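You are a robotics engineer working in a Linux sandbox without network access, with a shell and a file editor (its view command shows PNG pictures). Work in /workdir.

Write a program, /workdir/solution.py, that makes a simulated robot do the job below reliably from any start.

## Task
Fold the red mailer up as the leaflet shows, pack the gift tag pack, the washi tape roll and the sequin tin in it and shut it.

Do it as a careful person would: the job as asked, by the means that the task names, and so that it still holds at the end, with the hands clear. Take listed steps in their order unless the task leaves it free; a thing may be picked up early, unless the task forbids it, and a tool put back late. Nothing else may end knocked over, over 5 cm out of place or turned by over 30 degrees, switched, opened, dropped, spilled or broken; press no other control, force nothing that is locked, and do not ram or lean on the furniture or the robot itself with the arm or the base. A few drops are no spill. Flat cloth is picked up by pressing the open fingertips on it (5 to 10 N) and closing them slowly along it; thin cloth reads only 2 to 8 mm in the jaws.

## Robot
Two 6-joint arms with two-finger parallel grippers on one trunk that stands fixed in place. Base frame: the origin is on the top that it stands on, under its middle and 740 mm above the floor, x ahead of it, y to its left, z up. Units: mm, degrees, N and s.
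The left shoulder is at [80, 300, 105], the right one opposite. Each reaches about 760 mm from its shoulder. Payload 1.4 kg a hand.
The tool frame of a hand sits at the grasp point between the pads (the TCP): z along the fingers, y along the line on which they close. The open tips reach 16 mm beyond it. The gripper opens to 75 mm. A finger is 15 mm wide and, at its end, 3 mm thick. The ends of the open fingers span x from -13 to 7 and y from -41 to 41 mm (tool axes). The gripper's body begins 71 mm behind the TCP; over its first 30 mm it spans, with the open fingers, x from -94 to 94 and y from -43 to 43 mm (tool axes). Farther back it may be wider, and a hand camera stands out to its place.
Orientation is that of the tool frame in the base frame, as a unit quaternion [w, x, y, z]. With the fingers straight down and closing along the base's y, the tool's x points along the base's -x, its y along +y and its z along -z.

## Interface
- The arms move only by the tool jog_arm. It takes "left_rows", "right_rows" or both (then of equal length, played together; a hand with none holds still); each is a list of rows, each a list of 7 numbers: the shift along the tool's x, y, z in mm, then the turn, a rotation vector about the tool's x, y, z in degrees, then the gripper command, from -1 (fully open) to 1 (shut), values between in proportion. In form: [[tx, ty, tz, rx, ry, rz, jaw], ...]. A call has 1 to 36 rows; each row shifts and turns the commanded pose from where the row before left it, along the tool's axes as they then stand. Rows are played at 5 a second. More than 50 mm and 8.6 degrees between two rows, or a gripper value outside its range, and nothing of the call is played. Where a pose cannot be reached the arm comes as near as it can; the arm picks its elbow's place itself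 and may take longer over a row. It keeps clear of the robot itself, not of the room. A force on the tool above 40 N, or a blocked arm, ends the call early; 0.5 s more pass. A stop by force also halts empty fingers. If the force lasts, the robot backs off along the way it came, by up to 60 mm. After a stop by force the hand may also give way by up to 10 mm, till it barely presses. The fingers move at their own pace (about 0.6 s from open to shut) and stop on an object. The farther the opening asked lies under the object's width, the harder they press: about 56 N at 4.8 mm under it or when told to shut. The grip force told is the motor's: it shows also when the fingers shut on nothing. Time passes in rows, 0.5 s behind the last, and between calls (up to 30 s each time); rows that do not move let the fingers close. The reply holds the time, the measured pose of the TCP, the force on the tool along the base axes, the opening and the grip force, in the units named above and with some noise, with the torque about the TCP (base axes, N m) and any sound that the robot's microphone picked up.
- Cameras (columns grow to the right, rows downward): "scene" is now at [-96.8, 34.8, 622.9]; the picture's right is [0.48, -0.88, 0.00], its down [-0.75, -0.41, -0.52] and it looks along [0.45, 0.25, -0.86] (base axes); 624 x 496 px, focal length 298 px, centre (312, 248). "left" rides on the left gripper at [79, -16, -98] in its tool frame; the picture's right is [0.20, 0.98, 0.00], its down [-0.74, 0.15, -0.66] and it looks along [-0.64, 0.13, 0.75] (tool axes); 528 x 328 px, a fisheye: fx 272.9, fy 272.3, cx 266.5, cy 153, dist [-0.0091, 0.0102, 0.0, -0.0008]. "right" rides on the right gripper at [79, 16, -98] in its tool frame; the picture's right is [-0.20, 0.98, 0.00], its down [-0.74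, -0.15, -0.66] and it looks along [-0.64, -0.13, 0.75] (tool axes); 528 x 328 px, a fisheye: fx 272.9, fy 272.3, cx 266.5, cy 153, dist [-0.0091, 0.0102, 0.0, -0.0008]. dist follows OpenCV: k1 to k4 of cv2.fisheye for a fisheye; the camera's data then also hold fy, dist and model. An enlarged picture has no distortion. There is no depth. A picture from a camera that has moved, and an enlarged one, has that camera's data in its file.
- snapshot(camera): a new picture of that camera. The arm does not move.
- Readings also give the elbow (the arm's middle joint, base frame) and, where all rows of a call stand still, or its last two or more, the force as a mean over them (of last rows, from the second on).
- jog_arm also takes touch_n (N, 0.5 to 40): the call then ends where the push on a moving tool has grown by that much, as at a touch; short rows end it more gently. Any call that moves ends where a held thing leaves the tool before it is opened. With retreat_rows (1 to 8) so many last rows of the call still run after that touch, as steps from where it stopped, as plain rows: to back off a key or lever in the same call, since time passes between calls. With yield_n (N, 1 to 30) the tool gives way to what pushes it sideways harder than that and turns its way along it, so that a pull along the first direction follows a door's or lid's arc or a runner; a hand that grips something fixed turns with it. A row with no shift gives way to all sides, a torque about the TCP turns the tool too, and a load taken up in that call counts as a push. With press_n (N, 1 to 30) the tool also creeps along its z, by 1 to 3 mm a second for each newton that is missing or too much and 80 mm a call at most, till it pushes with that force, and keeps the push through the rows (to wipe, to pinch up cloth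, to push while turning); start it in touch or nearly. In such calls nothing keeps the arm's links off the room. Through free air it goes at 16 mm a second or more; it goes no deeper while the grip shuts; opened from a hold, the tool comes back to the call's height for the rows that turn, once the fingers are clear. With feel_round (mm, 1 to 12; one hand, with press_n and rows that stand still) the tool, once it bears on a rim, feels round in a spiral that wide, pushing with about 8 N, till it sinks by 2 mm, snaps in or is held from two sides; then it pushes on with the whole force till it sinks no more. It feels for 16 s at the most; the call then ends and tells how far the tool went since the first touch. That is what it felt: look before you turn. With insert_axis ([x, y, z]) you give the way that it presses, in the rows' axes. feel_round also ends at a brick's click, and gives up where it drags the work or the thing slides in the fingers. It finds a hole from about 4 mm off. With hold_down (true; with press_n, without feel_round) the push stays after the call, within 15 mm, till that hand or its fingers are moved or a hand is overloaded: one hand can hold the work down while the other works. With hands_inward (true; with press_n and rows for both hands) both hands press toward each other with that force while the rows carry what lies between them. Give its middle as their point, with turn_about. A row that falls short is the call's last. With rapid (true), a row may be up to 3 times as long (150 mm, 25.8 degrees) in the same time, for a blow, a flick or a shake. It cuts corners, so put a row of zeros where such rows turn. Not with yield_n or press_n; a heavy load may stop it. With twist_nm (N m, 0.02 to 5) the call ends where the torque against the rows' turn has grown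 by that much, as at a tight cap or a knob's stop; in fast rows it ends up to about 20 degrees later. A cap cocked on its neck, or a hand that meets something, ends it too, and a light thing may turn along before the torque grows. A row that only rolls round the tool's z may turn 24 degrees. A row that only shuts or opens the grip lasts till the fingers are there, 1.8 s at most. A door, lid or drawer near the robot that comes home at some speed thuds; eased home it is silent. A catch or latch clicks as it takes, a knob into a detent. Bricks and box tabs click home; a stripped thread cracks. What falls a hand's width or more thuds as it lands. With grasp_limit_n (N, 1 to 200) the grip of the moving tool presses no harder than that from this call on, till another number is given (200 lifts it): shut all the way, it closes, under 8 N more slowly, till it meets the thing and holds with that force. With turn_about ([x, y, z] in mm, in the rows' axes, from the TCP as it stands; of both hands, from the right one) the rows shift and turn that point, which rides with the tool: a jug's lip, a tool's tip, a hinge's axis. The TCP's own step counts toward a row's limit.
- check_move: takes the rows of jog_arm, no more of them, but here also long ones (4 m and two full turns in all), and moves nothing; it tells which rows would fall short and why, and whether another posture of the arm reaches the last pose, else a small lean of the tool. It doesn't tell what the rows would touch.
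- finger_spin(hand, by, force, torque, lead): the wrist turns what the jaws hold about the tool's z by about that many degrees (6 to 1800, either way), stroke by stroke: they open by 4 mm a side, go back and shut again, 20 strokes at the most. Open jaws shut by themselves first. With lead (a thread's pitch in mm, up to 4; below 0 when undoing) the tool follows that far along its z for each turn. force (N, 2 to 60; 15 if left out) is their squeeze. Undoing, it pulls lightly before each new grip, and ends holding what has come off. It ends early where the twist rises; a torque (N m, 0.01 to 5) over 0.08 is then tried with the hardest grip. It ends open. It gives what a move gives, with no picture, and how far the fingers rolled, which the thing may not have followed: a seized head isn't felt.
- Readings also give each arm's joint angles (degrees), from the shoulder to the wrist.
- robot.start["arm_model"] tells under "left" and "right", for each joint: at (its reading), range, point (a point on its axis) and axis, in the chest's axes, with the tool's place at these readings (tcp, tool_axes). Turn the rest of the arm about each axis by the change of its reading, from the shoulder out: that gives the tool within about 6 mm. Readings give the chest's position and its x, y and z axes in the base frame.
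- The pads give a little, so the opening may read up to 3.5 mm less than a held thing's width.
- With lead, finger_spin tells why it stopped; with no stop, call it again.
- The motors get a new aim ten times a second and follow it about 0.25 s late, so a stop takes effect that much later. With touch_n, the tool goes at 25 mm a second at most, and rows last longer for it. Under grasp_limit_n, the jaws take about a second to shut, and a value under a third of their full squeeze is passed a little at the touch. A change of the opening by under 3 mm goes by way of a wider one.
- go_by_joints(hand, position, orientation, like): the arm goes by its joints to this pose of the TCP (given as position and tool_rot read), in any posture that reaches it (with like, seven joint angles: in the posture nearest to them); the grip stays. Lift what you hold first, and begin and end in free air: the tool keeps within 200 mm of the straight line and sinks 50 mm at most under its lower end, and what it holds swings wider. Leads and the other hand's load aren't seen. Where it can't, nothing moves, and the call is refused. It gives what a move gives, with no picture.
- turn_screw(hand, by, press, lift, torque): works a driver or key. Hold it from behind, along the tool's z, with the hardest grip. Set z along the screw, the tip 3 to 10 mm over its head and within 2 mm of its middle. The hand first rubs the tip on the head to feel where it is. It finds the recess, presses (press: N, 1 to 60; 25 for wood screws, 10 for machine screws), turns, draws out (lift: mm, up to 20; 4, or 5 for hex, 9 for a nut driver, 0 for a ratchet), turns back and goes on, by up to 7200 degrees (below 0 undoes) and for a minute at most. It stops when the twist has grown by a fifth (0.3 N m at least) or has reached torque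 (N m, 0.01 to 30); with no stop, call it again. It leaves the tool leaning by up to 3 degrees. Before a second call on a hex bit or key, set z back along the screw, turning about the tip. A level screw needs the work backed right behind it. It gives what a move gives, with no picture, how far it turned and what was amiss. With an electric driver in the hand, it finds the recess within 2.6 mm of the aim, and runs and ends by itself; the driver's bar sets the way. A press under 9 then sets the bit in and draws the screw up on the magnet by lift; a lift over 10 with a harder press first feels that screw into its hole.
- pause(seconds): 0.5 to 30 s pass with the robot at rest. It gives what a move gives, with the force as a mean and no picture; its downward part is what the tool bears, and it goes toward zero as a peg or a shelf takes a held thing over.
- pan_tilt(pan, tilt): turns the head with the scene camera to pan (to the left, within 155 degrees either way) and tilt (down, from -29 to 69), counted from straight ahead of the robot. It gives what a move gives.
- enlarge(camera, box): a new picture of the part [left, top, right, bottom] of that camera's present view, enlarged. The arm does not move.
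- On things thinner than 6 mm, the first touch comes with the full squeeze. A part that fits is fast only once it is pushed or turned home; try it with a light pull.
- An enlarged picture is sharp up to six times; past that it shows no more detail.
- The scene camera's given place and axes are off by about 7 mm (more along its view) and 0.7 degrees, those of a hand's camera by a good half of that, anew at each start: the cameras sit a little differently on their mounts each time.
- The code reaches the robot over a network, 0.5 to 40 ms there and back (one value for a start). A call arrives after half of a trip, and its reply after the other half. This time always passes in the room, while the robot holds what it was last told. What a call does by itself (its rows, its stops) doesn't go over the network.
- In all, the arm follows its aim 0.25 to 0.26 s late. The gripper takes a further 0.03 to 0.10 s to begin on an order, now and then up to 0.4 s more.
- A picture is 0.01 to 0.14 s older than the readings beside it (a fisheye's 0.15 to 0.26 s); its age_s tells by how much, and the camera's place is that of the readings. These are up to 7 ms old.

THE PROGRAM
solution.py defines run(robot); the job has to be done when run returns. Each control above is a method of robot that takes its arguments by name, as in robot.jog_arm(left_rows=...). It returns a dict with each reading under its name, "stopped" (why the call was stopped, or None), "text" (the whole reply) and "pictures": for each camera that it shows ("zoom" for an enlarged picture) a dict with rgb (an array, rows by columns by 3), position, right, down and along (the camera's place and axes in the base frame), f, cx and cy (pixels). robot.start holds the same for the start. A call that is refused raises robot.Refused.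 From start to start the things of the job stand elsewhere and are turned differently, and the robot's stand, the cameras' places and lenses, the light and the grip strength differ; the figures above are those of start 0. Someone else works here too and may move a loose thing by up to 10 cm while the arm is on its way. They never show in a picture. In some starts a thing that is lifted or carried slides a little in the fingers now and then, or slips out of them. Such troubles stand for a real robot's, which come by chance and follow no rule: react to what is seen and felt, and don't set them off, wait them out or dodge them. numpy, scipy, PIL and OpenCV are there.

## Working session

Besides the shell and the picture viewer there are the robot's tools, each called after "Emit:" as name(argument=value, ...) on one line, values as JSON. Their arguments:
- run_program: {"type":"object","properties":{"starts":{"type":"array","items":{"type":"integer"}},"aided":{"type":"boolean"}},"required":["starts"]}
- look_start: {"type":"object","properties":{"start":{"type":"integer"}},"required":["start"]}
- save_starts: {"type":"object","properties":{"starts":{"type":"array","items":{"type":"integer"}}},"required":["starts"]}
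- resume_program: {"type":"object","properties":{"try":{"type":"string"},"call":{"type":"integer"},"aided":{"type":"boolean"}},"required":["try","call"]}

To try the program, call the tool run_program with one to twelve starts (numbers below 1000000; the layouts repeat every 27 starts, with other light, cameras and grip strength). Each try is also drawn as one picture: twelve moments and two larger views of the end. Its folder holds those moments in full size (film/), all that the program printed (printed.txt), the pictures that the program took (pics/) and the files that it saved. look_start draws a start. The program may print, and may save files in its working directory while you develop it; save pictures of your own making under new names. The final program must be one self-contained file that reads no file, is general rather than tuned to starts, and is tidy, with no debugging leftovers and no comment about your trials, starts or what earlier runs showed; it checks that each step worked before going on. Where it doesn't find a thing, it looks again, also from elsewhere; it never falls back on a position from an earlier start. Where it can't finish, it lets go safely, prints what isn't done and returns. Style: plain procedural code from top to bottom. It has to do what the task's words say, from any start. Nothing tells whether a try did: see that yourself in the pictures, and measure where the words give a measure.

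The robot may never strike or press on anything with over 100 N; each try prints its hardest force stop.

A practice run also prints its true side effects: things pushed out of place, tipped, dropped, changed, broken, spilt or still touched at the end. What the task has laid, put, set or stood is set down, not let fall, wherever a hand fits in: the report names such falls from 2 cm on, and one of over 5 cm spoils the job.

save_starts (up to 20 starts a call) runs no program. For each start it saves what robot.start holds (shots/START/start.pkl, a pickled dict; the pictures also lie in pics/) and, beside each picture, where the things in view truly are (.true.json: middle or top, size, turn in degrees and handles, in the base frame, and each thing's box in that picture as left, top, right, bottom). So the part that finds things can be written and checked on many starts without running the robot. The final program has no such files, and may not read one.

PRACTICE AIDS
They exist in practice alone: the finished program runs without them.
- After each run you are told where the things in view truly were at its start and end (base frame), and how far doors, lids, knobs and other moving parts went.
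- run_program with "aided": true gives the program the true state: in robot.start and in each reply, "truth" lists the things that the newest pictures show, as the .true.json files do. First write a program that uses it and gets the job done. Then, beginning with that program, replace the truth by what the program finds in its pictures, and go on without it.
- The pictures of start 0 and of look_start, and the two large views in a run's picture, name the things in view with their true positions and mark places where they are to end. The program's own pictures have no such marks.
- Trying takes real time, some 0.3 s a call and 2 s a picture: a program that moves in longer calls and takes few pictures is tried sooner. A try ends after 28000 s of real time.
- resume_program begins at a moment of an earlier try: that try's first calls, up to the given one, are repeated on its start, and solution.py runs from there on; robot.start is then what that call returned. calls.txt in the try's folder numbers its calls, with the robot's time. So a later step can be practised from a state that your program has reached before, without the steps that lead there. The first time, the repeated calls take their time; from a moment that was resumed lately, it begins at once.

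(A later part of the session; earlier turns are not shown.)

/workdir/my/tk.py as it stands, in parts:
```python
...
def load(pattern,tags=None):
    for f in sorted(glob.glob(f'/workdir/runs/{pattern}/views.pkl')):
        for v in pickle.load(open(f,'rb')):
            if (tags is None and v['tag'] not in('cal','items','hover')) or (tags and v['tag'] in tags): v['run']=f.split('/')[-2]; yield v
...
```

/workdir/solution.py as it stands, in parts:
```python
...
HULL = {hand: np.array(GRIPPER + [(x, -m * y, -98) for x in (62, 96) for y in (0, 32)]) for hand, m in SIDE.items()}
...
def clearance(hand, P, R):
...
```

```bash
cd /workdir; ls runs/083_start7 runs/083_start7/film | head -40; cat > /tmp/a.py <<'E'
import pickle,sys,numpy as np
sys.path.insert(0,'/workdir')
import solution as s
from scipy.spatial.transform import Rotation as Rot
np.set_printoptions(precision=1,suppress=True,linewidth=200)
for n in (7,8,34,35):
    L=pickle.load(open(f'runs/083_start{n}/log.pkl','rb'))
    c=0
    print('##',n)
    for i,e in enumerate(L):
        r=e['r']
        ks=[k for k in r if 'reach' in k]
        if ks:
            h=ks[0].split()[0]
            w,x,y,z=r[h+'_tool_rot'];R=Rot.from_quat([x,y,z,w]).as_matrix();P=np.array(r[h+'_position'])
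            pts=P+s.HULL[h]@R.T
            print(i,h,P,'x',R[:,0],'z',R[:,2],'q',np.array(r[h+'_joint angles']),'clr %.0f'%s.clearance(h,P,R),'pole %.0f'%(np.hypot(pts[:,0]+.3*pts[:,2],pts[:,1]).min()),'r0 %.0f'%np.hypot(pts[:,0],pts[:,1]).min(),r[ks[0]][-40:])
            c+=1
            if c>13:break
E
python3 /tmp/a.py
```

```text
runs/083_start7:
calls.txt
film
film.png
lines.txt
log.pkl
pics
printed.txt
solution.py
views.pkl

runs/083_start7/film:
00_0s.png
01_31s.png
02_71s.png
03_110s.png
04_156s.png
05_215s.png
06_295s.png
07_402s.png
08_550s.png
09_643s.png
10_751s.png
11_857s.png
## 7
45 left [ 75.2 143.6  64.9] x [-0.1  1.   0.2] z [ 0.1  0.2 -1. ] q [ 89.4   0.    0.  122.9  71.5  96.3   6.3] clr 30 pole 73 r0 39  body; short by 19.0 mm and 0.0 degrees)
46 left [ 75.2 143.6  64.9] x [-0.1  1.   0.2] z [ 0.1  0.2 -1. ] q [ 89.4   0.    0.  122.9  71.5  96.3   6.3] clr 30 pole 73 r0 39 s body; short by 5.0 mm and 0.0 degrees)
47 left [ 75.2 143.6  64.9] x [-0.1  1.   0.2] z [ 0.1  0.2 -1. ] q [ 89.4   0.    0.  122.9  71.5  96.3   6.3] clr 30 pole 73 r0 39  body; short by 10.0 mm and 1.0 degrees)
48 left [ 75.2 143.6  64.9] x [-0.1  1.   0.2] z [ 0.1  0.2 -1. ] q [ 89.4   0.    0.  122.9  71.4  96.3   6.3] clr 30 pole 73 r0 39  body; short by 14.0 mm and 1.0 degrees)
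49 left [ 75.2 143.6  64.8] x [-0.1  1.   0.2] z [ 0.1  0.2 -1. ] q [ 89.4   0.    0.  122.9  71.4  96.3   6.3] clr 30 pole 73 r0 39  body; short by 19.0 mm and 1.0 degrees)
50 left [ 75.2 143.6  64.8] x [-0.1  1.   0.2] z [ 0.1  0.2 -1. ] q [ 89.4   0.    0.  122.9  71.4  96.3   6.3] clr 30 pole 73 r0 39  body; short by 24.0 mm and 1.0 degrees)
51 left [ 75.2 143.8  64.9] x [-0.1  1.   0.2] z [ 0.1  0.2 -1. ] q [ 89.4   0.    0.  122.9  71.5  96.3   6.3] clr 29 pole 73 r0 39  body; short by 28.0 mm and 2.0 degrees)
52 left [ 75.1 143.9  64.8] x [-0.1  1.   0.2] z [ 0.1  0.2 -1. ] q [ 89.4   0.    0.  122.9  71.5  96.3   6.3] clr 29 pole 73 r0 39  body; short by 33.0 mm and 2.0 degrees)
59 left [ 77.8 136.2  56.7] x [-0.2  1.   0.2] z [ 0.   0.2 -1. ] q [ 86.1  -0.1   0.  123.9  68.   93.6   5.3] clr 32 pole 80 r0 47  body; short by 10.0 mm and 3.0 degrees)
62 left [ 58.2 147.7  31. ] x [-0.   1.   0.3] z [ 0.   0.3 -1. ] q [ 91.9   4.    0.  127.8  64.2  92.2   4.4] clr 25 pole 50 r0 30 s body; short by 5.0 mm and 0.0 degrees)
63 left [ 58.2 147.7  31. ] x [-0.   1.   0.3] z [ 0.   0.3 -1. ] q [ 91.9   4.    0.  127.8  64.2  92.2   4.4] clr 25 pole 50 r0 30  body; short by 12.0 mm and 3.0 degrees)
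64 left [ 58.2 147.7  31. ] x [-0.   1.   0.3] z [ 0.   0.3 -1. ] q [ 91.9   4.    0.  127.8  64.2  92.2   4.4] clr 25 pole 50 r0 30  body; short by 16.0 mm and 3.0 degrees)
65 left [ 58.2 147.7  31. ] x [-0.   1.   0.3] z [ 0.   0.3 -1. ] q [ 91.9   4.    0.  127.8  64.2  92.2   4.4] clr 25 pole 50 r0 30 s body; short by 4.0 mm and 1.0 degrees)
66 left [ 58.5 147.7  30.7] x [-0.   1.   0.3] z [ 0.   0.3 -1. ] q [ 91.9   4.1   0.  127.8  64.2  92.2   4.3] clr 25 pole 50 r0 30 s body; short by 8.0 mm and 2.0 degrees)
## 8
44 left [ 65.7 124.2  56.7] x [-0.3  0.9  0.3] z [-0.   0.3 -1. ] q [ 84.9   7.3   0.  118.1  71.8  89.9  12.8] clr 54 pole 82 r0 54 s body; short by 3.0 mm and 1.0 degrees)
45 left [ 64.5 128.1  54.2] x [-0.3  0.9  0.3] z [-0.   0.3 -0.9] q [ 85.1   7.7   0.  118.9  71.7  89.8  12.8] clr 52 pole 80 r0 53  body; short by 19.0 mm and 2.0 degrees)
46 left [ 63.9 128.3  54. ] x [-0.3  0.9  0.3] z [-0.   0.3 -0.9] q [ 85.3   7.7   0.  119.   71.7  89.8  13. ] clr 53 pole 79 r0 52 s body; short by 4.0 mm and 0.0 degrees)
47 left [ 63.9 128.3  54. ] x [-0.3  0.9  0.3] z [-0.   0.3 -0.9] q [ 85.3   7.7   0.  119.   71.7  89.8  13. ] clr 53 pole 79 r0 52  body; short by 10.0 mm and 0.0 degrees)
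48 left [ 64.2 128.4  53.6] x [-0.3  0.9  0.3] z [-0.   0.3 -0.9] q [ 85.1   7.8   0.  119.   71.7  89.8  12.9] clr 53 pole 79 r0 53  body; short by 15.0 mm and 0.0 degrees)
49 left [ 64.2 128.5  53.5] x [-0.3  0.9  0.3] z [-0.   0.3 -0.9] q [ 85.1   7.9   0.  119.   71.7  89.8  12.9] clr 53 pole 79 r0 53  body; short by 19.0 mm and 1.0 degrees)
50 left [ 64.1 128.7  53.3] x [-0.3  0.9  0.3] z [-0.   0.3 -0.9] q [ 85.1   7.9   0.  119.   71.7  89.8  12.9] clr 53 pole 79 r0 53  body; short by 24.0 mm and 1.0 degrees)
51 left [ 64.1 128.7  53.3] x [-0.3  0.9  0.3] z [-0.   0.3 -0.9] q [ 85.1   7.9   0.  119.   71.7  89.8  12.9] clr 53 pole 79 r0 53  body; short by 29.0 mm and 1.0 degrees)
52 left [ 64.1 128.7  53.3] x [-0.3  0.9  0.3] z [-0.   0.3 -0.9] q [ 85.1   7.9   0.  119.   71.7  89.8  12.9] clr 53 pole 79 r0 53  body; short by 34.0 mm and 1.0 degrees)
55 left [ 64.  128.8  53.2] x [-0.3  0.9  0.3] z [-0.   0.3 -0.9] q [ 85.1   7.9   0.  119.   71.7  89.8  12.9] clr 53 pole 79 r0 52  body; short by 23.0 mm and 0.0 degrees)
56 left [ 64.  128.8  53.2] x [-0.3  0.9  0.3] z [-0.   0.3 -0.9] q [ 85.1   7.9   0.  119.   71.7  89.8  12.9] clr 52 pole 79 r0 53  body; short by 23.0 mm and 0.0 degrees)
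57 left [ 64.  128.8  53.2] x [-0.3  0.9  0.3] z [-0.   0.3 -0.9] q [ 85.1   7.9   0.  119.   71.7  89.8  12.9] clr 52 pole 79 r0 53  body; short by 23.0 mm and 0.0 degrees)
58 left [ 64.  128.9  53.2] x [-0.3  0.9  0.3] z [-0.   0.3 -0.9] q [ 85.1   7.9   0.  119.   71.7  89.8  12.9] clr 52 pole 79 r0 53  body; short by 23.0 mm and 0.0 degrees)
59 left [ 64.  128.9  53.2] x [-0.3  0.9  0.3] z [-0.   0.3 -0.9] q [ 85.1   7.9   0.  119.   71.7  89.8  12.9] clr 52 pole 79 r0 53  body; short by 23.0 mm and 0.0 degrees)
## 34
48 right [75.8 78.2 23.1] x [ 0.1 -1.  -0.1] z [-0.   0.1 -1. ] q [88.1 28.6  0.  91.2 52.3 89.2 -7.1] clr 157 pole 83 r0 50 s body; short by 6.0 mm and 1.0 degrees)
49 right [75.8 78.2 23.1] x [ 0.1 -1.  -0.1] z [-0.   0.1 -1. ] q [88.1 28.6  0.  91.3 52.3 89.2 -7.1] clr 157 pole 83 r0 50  body; short by 30.0 mm and 5.0 degrees)
50 right [75.8 78.2 23.1] x [ 0.1 -1.  -0.1] z [-0.   0.1 -1. ] q [88.1 28.6  0.  91.3 52.3 89.2 -7.1] clr 157 pole 83 r0 50  body; short by 35.0 mm and 6.0 degrees)
58 right [65.2 68.4 30.5] x [ 0.1 -1.  -0.1] z [ 0.1  0.1 -1. ] q [91.9 27.9  0.  90.8 55.3 94.5 -5.1] clr 149 pole 66 r0 34  body; short by 11.0 mm and 0.0 degrees)
61 right [74.3 72.8 22.8] x [ 0.1 -1.  -0.1] z [ 0.   0.1 -1. ] q [89.9 28.1  0.  92.1 52.6 92.9 -7. ] clr 154 pole 74 r0 45 s body; short by 6.0 mm and 1.0 degrees)
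62 right [74.3 72.8 22.8] x [ 0.1 -1.  -0.1] z [ 0.   0.1 -1. ] q [89.9 28.1  0.  92.1 52.6 92.9 -7. ] clr 154 pole 74 r0 45  body; short by 25.0 mm and 2.0 degrees)
63 right [74.3 72.8 22.8] x [ 0.1 -1.  -0.1] z [ 0.   0.1 -1. ] q [89.9 28.1  0.  92.1 52.6 92.9 -7. ] clr 154 pole 74 r0 45  body; short by 28.0 mm and 3.0 degrees)
64 right [74.3 72.8 22.8] x [ 0.1 -1.  -0.1] z [ 0.   0.1 -1. ] q [89.9 28.1  0.  92.1 52.6 92.8 -7. ] clr 154 pole 74 r0 45  body; short by 34.0 mm and 4.0 degrees)
68 right [ 84.7 -43.7 111.6] x [ 0.1 -1.  -0.2] z [ 0.1  0.2 -1. ] q [ 90.   -2.7   0.  109.8  63.3  97.   -5.5] clr 78 pole 81 r0 29 s body; short by 6.0 mm and 0.0 degrees)
69 right [ 84.5 -46.9 111.6] x [ 0.1 -1.  -0.1] z [ 0.1  0.2 -1. ] q [ 90.   -2.7   0.  109.8  64.   97.   -5.5] clr 76 pole 81 r0 30  body; short by 28.0 mm and 3.0 degrees)
70 right [ 84.5 -47.  111.6] x [ 0.1 -1.  -0.1] z [ 0.1  0.2 -1. ] q [ 90.   -2.7   0.  109.8  64.   97.   -5.5] clr 76 pole 81 r0 30  body; short by 24.0 mm and 2.0 degrees)
71 right [ 84.4 -47.1 111.6] x [ 0.1 -1.  -0.1] z [ 0.1  0.2 -1. ] q [ 90.   -2.7   0.  109.8  64.   97.   -5.5] clr 76 pole 81 r0 30  body; short by 25.0 mm and 2.0 degrees)
72 right [ 84.4 -47.1 111.6] x [ 0.1 -1.  -0.1] z [ 0.1  0.2 -1. ] q [ 90.   -2.7   0.  109.8  64.   97.   -5.5] clr 76 pole 81 r0 30  body; short by 24.0 mm and 2.0 degrees)
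73 right [ 84.3 -47.1 111.6] x [ 0.1 -1.  -0.1] z [ 0.1  0.2 -1. ] q [ 90.   -2.7   0.  109.8  64.   97.   -5.4] clr 76 pole 81 r0 30  body; short by 26.0 mm and 2.0 degrees)
## 35
46 left [ 66.3 128.8  38.6] x [-0.3  0.9  0.3] z [-0.   0.3 -0.9] q [ 85.1   9.2   0.  121.   68.2  90.1  11.2] clr 50 pole 73 r0 51 s body; short by 6.0 mm and 1.0 degrees)
47 left [ 66.3 128.8  38.6] x [-0.3  0.9  0.3] z [-0.   0.3 -0.9] q [ 85.1   9.2   0.  121.1  68.2  90.1  11.2] clr 50 pole 73 r0 51 s body; short by 5.0 mm and 1.0 degrees)
48 left [ 66.2 128.7  37.8] x [-0.3  0.9  0.3] z [-0.   0.3 -0.9] q [ 85.2   9.4   0.  121.1  68.   90.1  11.2] clr 50 pole 73 r0 51 s body; short by 4.0 mm and 0.0 degrees)
49 left [ 66.2 128.7  37.8] x [-0.3  0.9  0.3] z [-0.   0.3 -0.9] q [ 85.2   9.4   0.  121.1  68.   90.1  11.2] clr 50 pole 73 r0 51  body; short by 14.0 mm and 1.0 degrees)
50 left [ 66.2 128.8  37.7] x [-0.3  0.9  0.3] z [-0.   0.3 -0.9] q [ 85.2   9.4   0.  121.1  68.   90.1  11.2] clr 50 pole 73 r0 51  body; short by 18.0 mm and 1.0 degrees)
51 left [ 66.1 128.8  37.7] x [-0.3  0.9  0.3] z [-0.   0.3 -0.9] q [ 85.2   9.4   0.  121.1  68.   90.1  11.2] clr 50 pole 73 r0 51  body; short by 23.0 mm and 1.0 degrees)
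52 left [ 66.6 129.8  37.1] x [-0.3  0.9  0.3] z [-0.   0.3 -0.9] q [ 85.1   9.4   0.  121.3  67.9  90.1  11.2] clr 49 pole 73 r0 52 s body; short by 3.0 mm and 1.0 degrees)
53 left [ 66.6 129.8  37.1] x [-0.3  0.9  0.3] z [-0.   0.3 -0.9] q [ 85.1   9.4   0.  121.3  67.9  90.1  11.2] clr 49 pole 73 r0 52 s body; short by 9.0 mm and 2.0 degrees)
54 left [ 66.6 129.8  37. ] x [-0.3  0.9  0.3] z [-0.   0.3 -0.9] q [ 85.1   9.4   0.  121.3  67.9  90.1  11.2] clr 49 pole 73 r0 52  body; short by 13.0 mm and 2.0 degrees)
55 left [ 66.6 129.9  37. ] x [-0.3  0.9  0.3] z [-0.   0.3 -0.9] q [ 85.1   9.4   0.  121.3  67.9  90.1  11.2] clr 49 pole 73 r0 52  body; short by 18.0 mm and 2.0 degrees)
56 left [ 66.5 129.9  37. ] x [-0.3  0.9  0.3] z [-0.   0.3 -0.9] q [ 85.1   9.4   0.  121.4  67.9  90.1  11.2] clr 49 pole 73 r0 52  body; short by 21.0 mm and 2.0 degrees)
57 left [ 66.5 129.9  37. ] x [-0.3  0.9  0.3] z [-0.   0.3 -0.9] q [ 85.1   9.4   0.  121.4  67.9  90.1  11.2] clr 49 pole 73 r0 52 s body; short by 5.0 mm and 1.0 degrees)
58 left [ 66.5 130.   37. ] x [-0.3  0.9  0.3] z [-0.   0.3 -0.9] q [ 85.1   9.4   0.  121.4  67.9  90.1  11.2] clr 49 pole 73 r0 52 s body; short by 9.0 mm and 2.0 degrees)
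59 left [ 66.5 130.   36.9] x [-0.3  0.9  0.3] z [-0.   0.3 -0.9] q [ 85.1   9.4   0.  121.4  67.9  90.1  11.2] clr 49 pole 73 r0 52  body; short by 14.0 mm and 3.0 degrees)
```

View /workdir/runs/083_start8/film/03_110s.png

```text
The path /workdir/runs/083_start8/film/03_110s.png does not exist. Please provide a valid path.
```

```bash
cd /workdir; ls runs/083_start8/film runs/083_start34/film; cat my/cm.py; cat my/dry.py; cat my/ob.py; cat my/fe.py | head -40
```

```text
runs/083_start34/film:
00_0s.png
01_48s.png
02_94s.png
03_135s.png
04_207s.png
05_317s.png
06_482s.png
07_627s.png
08_771s.png
09_901s.png
10_1108s.png
11_1324s.png

runs/083_start8/film:
00_0s.png
01_31s.png
02_72s.png
03_112s.png
04_147s.png
05_202s.png
06_308s.png
07_422s.png
08_547s.png
09_639s.png
10_747s.png
11_857s.png
import sys,glob,re;sys.path.insert(0,'/workdir/my')
from lib import *
import collections
D=pickle.load(open(glob.glob('/workdir/runs/011*/**/cm.pkl',recursive=True)[0],'rb'))
def skeleton(hand,P,R):
    az,sh,el,wr,side,roll=np.radians(ik(hand,P,R)[0])
    r=np.array([np.cos(az),np.sin(az),0]); along=lambda a:r*np.sin(a)+UP*np.cos(a)
    s=BASE[hand]+20*r+105*UP; e=s+264*along(sh); j=e+252.2*along(sh+el-np.radians(13.76)); w=j+74*along(sh+el+wr)
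    cam=P+R@[79,-16 if hand=='left' else 16,-98]
    x0=along(sh+el+wr+np.pi/2)
    return dict(base=(BASE[hand],BASE[hand]+105*UP),upper=(s,e),fore=(e,j),wrist=(j,w),m5=(w,w-55*x0),motor=(w,w+80*R[:,2]),body=(P+R@[-75,0,-72],P+R@[-15,0,-72]),fing=(P+R@[-30,0,-50],P+R@[0,0,10]),cam=(cam,cam),stalk=(P+R@[-20,0,-118],cam))
def segd(a,b):
    t=np.linspace(0,1,12)[:,None]; A=a[0]+(a[1]-a[0])*t; d=b[1]-b[0]
    s=np.clip((A-b[0])@d/max(d@d,1e-9),0,1)[:,None]
    return np.linalg.norm(A-b[0]-s*d,axis=1).min()
if __name__=='__main__':
  out=collections.defaultdict(list)
  for mode,paths,text,jaw in D:
    ev=[(int(m[1]),m[2],float(m[3]),m[0]) for m in re.findall(r'(left|right) hand would fall short: [^(]*\((row) (\d+): ([^;]*); short by ([\d.]+)',text) for m in [(m[0],m[2],m[3],m[4])]]
    if not ev: continue
    k,why,short,h=min(ev)
    if k<8 or 'meet' not in why: continue
    f=min(short/ max(np.linalg.norm(paths[h][k-1][0]-paths[h][k-2][0]),1),1)
    sk={g:skeleton(g,paths[g][k-1][0]*(1-f)+paths[g][k-2][0]*f,paths[g][k-1][1]) for g in paths}
    if 'other' in why:
        d={(a,b):segd(sk['left'][a],sk['right'][b]) for a in sk['left'] for b in sk['right']}
    else:
        d={(a,b):segd(sk[h][a],sk[h][b]) for a in ['body','fing','cam','motor','stalk'] for b in ['base','upper']}
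        d.update({(a,'pole'):segd(sk[h][a],(np.array([-20,0,0.]),np.array([-70,0,600.]))) for a in sk[h]})
    rad=dict(base=45,upper=35,fore=35,wrist=35,m5=30,motor=32,body=45,fing=20,cam=18,stalk=6,pole=25)
    b=min(d,key=lambda p:d[p]-rad[p[0]]-rad[p[1]])
    out[(why[14:],tuple(sorted(b)),jaw['left'])].append(round(d[b]-rad[b[0]]-rad[b[1]]))
  for k in sorted(out): print(k,sorted(out[k]))
  print(collections.Counter(re.findall(r'row \d+: ([^;]*);',' '.join(d[2] for d in D))))
import sys,pickle,json;sys.path.insert(0,'/workdir/my');sys.path.insert(0,'/workdir')
import geo,numpy as np
import solution as M
from scipy.spatial.transform import Rotation as Rot
if M.STATE: M.KNOWN.update(M.STATE[1])
T=None
if len(sys.argv)>1:
    N=int(sys.argv[1]); T=json.load(open(f'/workdir/shots/{N}/pics/000_scene.true.json')); T={x['name']:x for x in (T if isinstance(T,list) else T['things'])}
    for c in ('left','right'):
        t=json.load(open(f'/workdir/shots/{N}/pics/000_{c}.true.json')); T.update({x['name']:x for x in (t if isinstance(t,list) else t['things'])})
    m=T['red mailer']; box=dict(x=m['centre'][0],y=m['centre'][1],yaw=(m['yaw']+30)%360-30); M.KNOWN.update({k:v for k,v in T.items() if 'mailer' not in k})
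    l,b=T.get('mailer leaflet'),T.get('small kit board')
    M.locate_leaflet=lambda v:(np.array([*l['centre'][:2],0])-96.5*M.turn(M.UP,l['yaw'])[:,1],M.turn(M.UP,l['yaw'])) if l and l['centre'][0]>200 else None
    M.locate_board=lambda v:b and (np.array([*b['centre'][:2],0]),M.turn(M.UP,b['yaw']),[60,140])
    M.find_blank=lambda:M.look(); M.solve_errors=lambda *a:(M.tb(),M.S['error']); M.set_gauge=M.close_up=M.prepare=lambda *a:None
    if len(sys.argv)>2: M.ALL=sys.argv[2]
else: box=M.tb()
raw=M.pose_at; seen=set()
def warn(k,msg):
    if k not in seen: seen.add(k); print('!!',msg)
def where():
    f=sys._getframe(); out=[]
    while f:
        n=f.f_code.co_name
        if f.f_code.co_filename.endswith('solution.py') and n not in('run','job','play','move','call','<listcomp>','<lambda>','<genexpr>'): out.append(f'{n}:{f.f_lineno}')
        f=f.f_back
    return '<'.join(out[:3])
def pose_at(hand,p,R,F=None,tip=M.TIP):
    if F is not None:
        q,sl=M.ik(hand,*raw(hand,p,R,F,tip))
        if sl<1: warn(('L',where(),hand),f'line {where()} loaded {hand} q={np.round(q)} slack {sl:.0f}')
    return raw(hand,p,R,None,tip)
M.pose_at=pose_at
class Mock:
    Refused=RuntimeError
    def __init__(s):
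        s.pose={h:(np.array([397.,sg*295,115]),np.diag([-1.,1,-1])) for h,sg in(('left',1),('right',-1))}; s.gap={h:75 for h in s.pose}; s.rows=0; s.calls=0
        if T: r=pickle.load(open(f'/workdir/shots/{N}/start.pkl','rb')); s.pose={h:(np.array(r[h+'_position']),Rot.from_quat(np.roll(r[h+'_tool_rot'],-1)).as_matrix()) for h in s.pose}
        if M.STATE: s.pose=dict(M.STATE[0]['cmd']); s.gap={h:37.5*(1-j) for h,j in M.STATE[0]['jaw'].items()}
        for k in [k for k in (M.STATE[0] if M.STATE else []) if k[0]=='held' and M.STATE[0][k]]: s.pose[k[1]]=M.STATE[0]['cmd'][k[1]]=raw(k[1],*M.STATE[0][k])
        s.start=s.reply()
    def reply(s):
        r={'stopped':None,'text':'','pictures':{k:dict(rgb=np.zeros((496,624,3),'u1'),position=np.array([-97,0,620.]),right=np.array([0,-1.,0]),down=np.array([-.86,0,-.5]),along=np.array([.5,0,-.86]),f=298,cx=312,cy=248) for k in('scene','zoom','left','right')}}
        for h,(P,R) in s.pose.items():
            x,y,z,w=Rot.from_matrix(R).as_quat()
            r.update({h+'_position':P,h+'_tool_rot':[w,x,y,z],h+'_ft_force':[0,0,0.],h+'_wrist_torque':[0,0,0.],h+'_width':s.gap[h],h+'_finger_force':0})
        r['truth']=[dict(name='red mailer',centre=[box['x'],box['y'],2],yaw=box['yaw'],tilt=0)]+[dict(name='red mailer '+n,now=box.get(k,0)) for n,k in M.NAMES.items()]
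        return r
    def jog_arm(s,**k):
        rows={h:k[h+'_rows'] for h in s.pose if h+'_rows' in k}; s.calls+=1
        for i in range(len(list(rows.values())[0])):
            s.rows+=1
            for h in rows:
                r=rows[h][i]; P,R=s.pose[h]; s.pose[h]=P+R@r[:3],R@Rot.from_rotvec(r[3:6],degrees=True).as_matrix(); s.gap[h]=37.5*(1-r[6])
                if np.linalg.norm(r[:3])>50 or np.linalg.norm(r[3:6])>8.6: warn(('row',where()),f'line {where()} row too long')
                P,R=s.pose[h]
                for n,V in geo.hand_solids(h,s.gap[h]).items():
                    z=(P+V@R.T)[:,2].min()
                    if z<(5 if not n.startswith('fing') else -8): warn((n,where(),h),f'line {where()} {h} {n} z={z:.0f}')
            f=sys._getframe(); names=[]
            while f: names.append(f.f_code.co_name); f=f.f_back
            if {'swing','go_home','withdraw'}&set(names):
                pl=geo.fold(box)
                for h in rows:
                    P,R=s.pose[h]; pts=P+np.vstack([geo.fill(V,4) for V in geo.hand_solids(h,s.gap[h]).values()])@R.T
                    d,n=min((geo.poly_dist(pts,n,pl).min(),str(n)) for n in geo.PANELS)
                    if d<12: warn(('sw',s.calls,h,n),f'{names[2:6]} {h} sweeps {n} {d:.0f} row {i}')
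            for h in rows:
                c=M.clearance(h,*s.pose[h])
                P,R=s.pose[h]; pts=P+np.vstack([geo.fill(V,3) for V in geo.hand_solids(h,s.gap[h]).values()])@R.T; g=M.obstacle_gap(pts)
                if g<8 and not {'pick'}&set(names): warn(('g',where(),h),f'line {where()} {h} obstacle {g:.0f} at {P.round()}')
                if c<18: warn(('c',where(),h),f'line {where()} {h} clearance {c:.0f}')
            n,d=geo.selfclear(s.pose)
            if d<8: warn((n,where()),f'line {where()} self {n} {d}')
        return s.reply()
    def __getattr__(s,n): return lambda **k:s.reply()
rob=Mock()
def expect(show=False,tag='',**k):
    k.pop('cost',0)
    for n,v in k.items(): box[eval(n.replace('_p',"',1)").replace('_m',"',-1)").replace('fe',"('front ear").replace('be',"('back ear").replace('outer',"('outer").replace('inner',"('inner").replace('top',"('top").replace('wing',"('wing")) if n[-2:] in('_p','_m') else n]=v
    M.learn(M.note(rob.reply()))
    if __import__('os').environ.get('V'): geo.report(rob.pose,rob.gap,box,tag=tag)
    if show: IMS.append(geo.draw(rob.pose,rob.gap,box))
IMS=[]; M.DRY=True
M.snap=lambda c:None; M.look=lambda *a,**k:M.S.update(box=M.tb()) or M.S['box']; M.keep=lambda *a,**k:None; M.say=lambda *a:a[0] in('UNREACH','SETBACK','ROOMY','carry','flip ease') and print(*a); M.mine=lambda p:np.array(p,float); M.true_pose=M.motor_pose=lambda h,P,R:(P,R)
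if M.STATE: M.STATE[0].pop('gauge',0)
M.on_board=lambda *a:True; M.best_fit=lambda *a:M.tb(); M.looked=lambda *a:None; M.locate_item=lambda v,n,*a:(1,np.r_[M.KNOWN[n]['centre'][:2],9.],M.KNOWN[n]['yaw'] if 'pack' in n else None); M.expect=expect; M.st=lambda *a,**k:None; M.dump=lambda:None
M.run(rob); print('calls',rob.calls,'rows',rob.rows)
if IMS: geo.show(IMS)
import sys,json; sys.path.insert(0,'/workdir')
from solution import *
def things(s):
    t=json.load(open(f'/workdir/shots/{s}/pics/000_scene.true.json')); t=t if isinstance(t,list) else t['things']
    return {x['name']:x for x in t}
def setobs(s):
    T=things(s); l,b=T['mailer leaflet'],T['small kit board']; B=turn(UP,l['yaw'])
    S['leaflet']=(np.array([*l['centre'][:2],0])-96.5*B[:,1],B); S['board']=(np.array([*b['centre'][:2],0]),turn(UP,b['yaw']),[60,140])
    m=T['red mailer']; S['box']=dict(x=m['centre'][0],y=m['centre'][1],yaw=m['yaw']%360)
import sys,pickle,json;sys.path.insert(0,'/workdir/my')
import geo; from lib import *
from collections import OrderedDict
REC=pickle.load(open('/tmp/rec.pkl','rb'))
OPS='flip pin_floor lift_lid crease_back carry hold_wall fold_ear square_back roll_side comb_side lock_side place nudge withdraw bend_wings crease_wings hold_box fold_tuck back_stop look_across shut press_home'.split()
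ops=OrderedDict()
for i,(names,h,P,R,gap,box) in enumerate(REC):
    op=next((n for n in names if n in OPS),None)
    if not op: continue
    if {'swing','go_home','leave'}&set(names) and i+1<len(REC) and REC[i+1][0]==names: continue
    if op in('bend_wings','crease_wings') and names[1]=='call' and 'move' not in names and 'both' not in names: continue
    B=turn(UP,box['yaw']); ops.setdefault((op,h),[]).append((B.T@(P-[box['x'],box['y'],0]),B.T@R,gap))
def thin(l):
    out=[l[0]]
    for p in l:
        if all(np.linalg.norm(p[0]-q[0])>22 or np.trace(p[1].T@q[1])<2.95 for q in out): out.append(p)
    return out
ops={k:thin(v) for k,v in ops.items()}
def things(s):
    t=json.load(open(f'/workdir/shots/{s}/pics/000_scene.true.json')); t=t if isinstance(t,list) else t['things']
    return {x['name']:x for x in t}
def leaf_d(T,p):
    l=T['mailer leaflet']; q=(p-[*l['centre'][:2],0])@turn(UP,l['yaw'])
    n=unit([0,-265,193]); d=np.stack([(q-[0,-96.5,0])@n,abs(q[:,0])-210,q[:,2]-265,q[:,1]-96],1)
    return np.where((d>0).any(1),np.linalg.norm(np.maximum(d,0),axis=1),d.max(1))
def board_d(T,p):
    l=T['small kit board']; q=(p-[*l['centre'][:2],0])@turn(UP,l['yaw'])
    f=lambda h:(lambda d:np.where((d>0).any(1),np.linalg.norm(np.maximum(d,0),axis=1),d.max(1)))(abs(q)-h)
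    return np.minimum(f([60,140,6]),f([40,115,22]))
def evalop(T,op,h,x,y,yaw):
    B=turn(UP,yaw); c=np.array([x,y,0.]); sl=cl=lf=bd=po=999
    for P,R,gap in ops[op,h]:
        P,R=c+B@P,B@R
        sl=min(sl,ik(h,P,R)[1]); cl=min(cl,clearance(h,P,R))
        pts=P+np.vstack(list(geo.hand_solids(h,gap).values()))@R.T
        j=chain(h,ik(h,P,R)[0])[2]; arm=np.vstack([np.linspace(j[2],j[3],6),np.linspace(j[3],j[4],3)])
        lf=min(lf,leaf_d(T,pts).min(),leaf_d(T,arm).min()-40); bd=min(bd,board_d(T,pts).min())
        po=min(po,(np.hypot(pts[:,0]+0.15*pts[:,2],pts[:,1])-30).min())
    return np.array([sl,cl,lf,bd,po])
def blank(T,box):
```

View /workdir/runs/083_start8/film/03_112s.png

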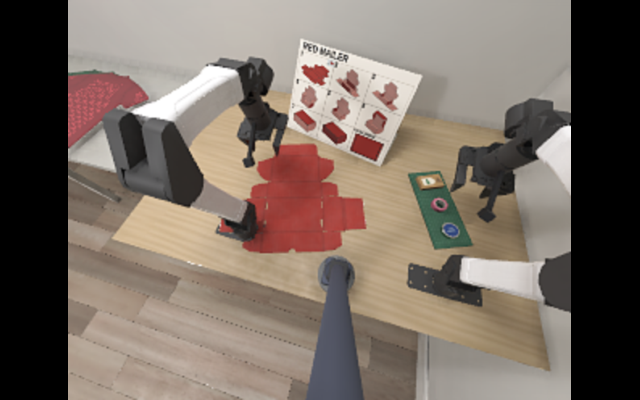

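```bash
cd /workdir; cat my/geo.py | sed -n 1,70p; cat b.sh; ls runs/011*; cat runs/011*/solution.py | tail -50
```

```text
import sys;sys.path.insert(0,'/workdir/my')
from lib import *
from PIL import Image
def hand_solids(hand,gap):
    out={}
    for s in (1,-1):
        g=gap/2
        out['fing%+d'%s]=np.array([(x,s*(g+t*k),z) for x,z,t in [(5,15,2.5),(-7,15,2.5),(5,-15,7),(-37,-15,7),(5,-70,24),(-95,-70,24),(-95,-57,20)] for k in (0,1)],float)
    bx=lambda a,b:np.array([(x,y,z) for x in (a[0],b[0]) for y in (a[1],b[1]) for z in (a[2],b[2])],float)
    out['rack']=bx((-95,-gap/2-32,-85),(5,gap/2+32,-68))
    out['body']=bx((-95,-47,-100),(5,47,-72))
    t=np.linspace(0,2*np.pi,9)[:-1]
    out['motor']=np.array([(-44+31*np.cos(a),31*np.sin(a),z) for a in t for z in (-100,-195)])
    cy=-16 if hand=='left' else 16
    out['cam']=np.array([(79+a,cy+b,-98+c) for a,c in [(17,0),(-17,0),(0,17),(0,-17)] for b in (-13,13)],float)
    out['stalk']=np.array([(x,y+b,z+c) for x,y,z in [(-15,0,-118),(70,cy,-100)] for b in (-5,5) for c in (-5,5)],float)
    return out
def fill(V,n=5):
    t=np.linspace(0,1,n+1)[1:-1,None,None]
    i,j=np.triu_indices(len(V),1)
    return np.vstack([V,(V[i]*(1-t)+V[j]*t).reshape(-1,3)])
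def links(hand,P,R):
    az,sh,el,wr,side,roll=np.radians(ik(hand,P,R)[0])
    r=np.array([np.cos(az),np.sin(az),0]); along=lambda a:r*np.sin(a)+UP*np.cos(a)
    s=BASE[hand]+20*r+105*UP; e=s+264*along(sh); j=e+252.2*along(sh+el-np.radians(13.76)); w=j+74*along(sh+el+wr)
    x0=along(sh+el+wr+np.pi/2)
    cam=P+R@[79,-16 if hand=='left' else 16,-98]
    return dict(base=(BASE[hand],BASE[hand]+105*UP,45),upper=(s,e,35),fore=(e,j,35),wrist=(j,w,35),m5=(w,w-55*x0,30),motor=(w,w+80*R[:,2],32),body=(P+R@[-75,0,-72],P+R@[-15,0,-72],45),fing=(P+R@[-30,0,-50],P+R@[0,0,10],20),cam=(cam,cam,18),stalk=(P+R@[-20,0,-118],cam,6))
def segd(a,b):
    t=np.linspace(0,1,12)[:,None]; A=a[0]+(a[1]-a[0])*t; d=b[1]-b[0]
    s=np.clip((A-b[0])@d/max(d@d,1e-9),0,1)[:,None]
    return np.linalg.norm(A-b[0]-s*d,axis=1).min()-a[2]-b[2]
POLE=(np.array([0,0,0.]),np.array([-180,0,600.]),25)
def poly_dist(pts,name,placed):
    R,t=placed[name]; L=(pts-t)@R; V=PANELS[name][3][:,:2]
    e=np.roll(V,-1,0)-V; d=L[:,None,:2]-V
    s=np.clip((d*e).sum(2)/(e*e).sum(1),0,1); dist=np.linalg.norm(d-s[...,None]*e,axis=2).min(1)
    cr=e[:,0]*d[...,1]-e[:,1]*d[...,0]; ins=(cr>=0).all(1)|(cr<=0).all(1)
    return np.hypot(np.where(ins,0,dist),L[:,2]-1.5)-1.5
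def selfclear(poses):
    L={h:links(h,*poses[h]) for h in poses}; c={}
    for h in L:
        for a in ['body','fing','cam','motor','stalk']:
            for b in ['base','upper']: c[h[0]+'.'+a+'-'+b]=segd(L[h][a],L[h][b])
        for a in L[h]: c[h[0]+'.'+a+'-pole']=segd(L[h][a],POLE)
    if len(L)==2:
        for a in L['left']:
            for b in L['right']: c['l.'+a+'-r.'+b]=segd(L['left'][a],L['right'][b])
    k=min(c,key=c.get); return k,round(c[k])
def report(poses,gaps,box=None,lim=12,tag=''):
    out=[tag]
    for h,(P,R) in poses.items():
        q,sl=ik(h,P,R); out.append(f'{h[0]} q={np.round(q).astype(int)} sl={sl:.0f}')
        pts={k:P+fill(V,8)@R.T for k,V in hand_solids(h,gaps[h]).items()}
        for k,(a,b,r) in links(h,P,R).items():
            if k in('fore','wrist','m5'): pts[k]=(np.linspace(a,b,12)[:,None]+r*np.vstack([np.eye(3),-np.eye(3)])).reshape(-1,3)
        near=[f'{k}/table {p[:,2].min():.0f}' for k,p in pts.items() if p[:,2].min()<lim and not k.startswith('fing')]
        if box:
            pl=fold(box)
            for k,p in pts.items():
                for n in PANELS:
                    d=poly_dist(p,n,pl).min()
                    if d<lim and (pl[n][0][2,2]<0.999 or not k.startswith('fing')): near.append(f"{k}/{n if isinstance(n,str) else n[0]+'%+d'%n[1]} {d:.0f}")
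        out.append(', '.join(near))
    out.append('self %s %d'%selfclear(poses)); print(' | '.join(out))
def draw(poses,gaps,box,views=((60,25),(150,25),(90,89)),scale=0.9,size=(440,400),centre=None):
    from scipy.spatial import ConvexHull
    ims=[]; C=np.array([box['x'],box['y'],70.]) if centre is None else centre
    polys=[]
    pl=fold(box)
#!/bin/bash
cd /workdir; cat "$@" > solution.py; python3 -c "import solution"
calls.txt
cm.pkl
film
film.png
pics
printed.txt
solution.py
    m = KNOWN['red mailer']
    return np.array([*m['centre'][:2], 0.]), turn(UP, m['yaw'])
def tip_pose(p, R, tip=TIP):
    return np.asarray(p, float) - R @ tip, R
def tip_at(hand, tip=TIP):
    P, R = measured(hand)
    return P + R @ tip
def st(hand, tag=''):
    P, R = S['cmd'][hand]
    print(tag, hand[0], 'tip', tip_at(hand), 'cmd', P + R @ TIP, 'F', force(hand), 'w', S['last'][hand + '_width'])
LOG = []
_note = note
def note(r):
    if 'cmd' in S: LOG.append((dict(S['cmd']), {k: v for k, v in r.items() if k not in ('pictures', 'text')}))
    return _note(r)
def dump(): pickle.dump(LOG, open('log.pkl', 'wb'))
def rows_of(hand,path):
    P0,R0=S['cmd'][hand]; out=[]
    for P,R in path:
        out.append([*map(float, R0.T @ (P - P0)), *map(float, Rot.from_matrix(R0.T @ R).as_rotvec(degrees=True)), float(S['jaw'][hand])]); P0,R0=P,R
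    return out
def run(robot):
    begin(robot)
    rng=np.random.default_rng(0); data=[]
    play({h:joint_path(h,*pose_at(h,[350,s*300,100],leaning(h,[350,s*300,100],20))) for h,s in (('left',1),('right',-1))},{'left':1,'right':1})
    while len(data)<330:
        mode=['arm','arm','own','pole'][len(data)%4]
        if len(data)==220: play({h:[S['cmd'][h]]*4 for h in BASE},{'left':-1,'right':-1})
        paths={}
        c=np.array([rng.uniform(180,350),rng.uniform(-40,40),0])
        for h,s in (('left',1),('right',-1)):
            z=np.array([0,0,rng.uniform(5,110)])
            if mode=='arm':
                b=c+z+np.r_[rng.uniform(-40,40),0,0]; a=b+[rng.uniform(-60,60),s*170,0]
            elif h=='right': a=b=np.array([350,-300,100.])
            elif mode=='own':
                d=turn(UP,rng.uniform(-100,100))[:,0]; a=BASE[h]+300*d+z; b=BASE[h]+60*d+z
            else:
                b=np.array([-20,20,0])+z; a=b+turn(UP,rng.uniform(0,30))[:,0]*280
            R=leaning(h,a,rng.uniform(-15,60),rng.uniform(-110,110))
            R=turn((a-BASE[h])*[1,1,0],rng.uniform(-35,35))@R
            if h=='right' and mode!='arm': R=leaning(h,a,20)
            A=pose_at(h,a,R); q0,q1=ik(h,*S['cmd'][h])[0],ik(h,*A)[0]
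            paths[h]=[fk(h,q0+(q1-q0)*k/5) for k in range(1,6)]+[pose_at(h,a+(b-a)*k/30,R) for k in range(31)]
        if min(ik(h,*p)[1] for h in paths for p in paths[h][4:25])<4: continue
        try: r=robot.check_move(**{h+'_rows':rows_of(h,paths[h]) for h in paths})
        except robot.Refused as e: print(e); continue
        data.append((mode,paths,r['text'],dict(S['jaw'])))
        if len(data)<3: print(r['text'][:600])
    pickle.dump(data,open('cm.pkl','wb'))
```

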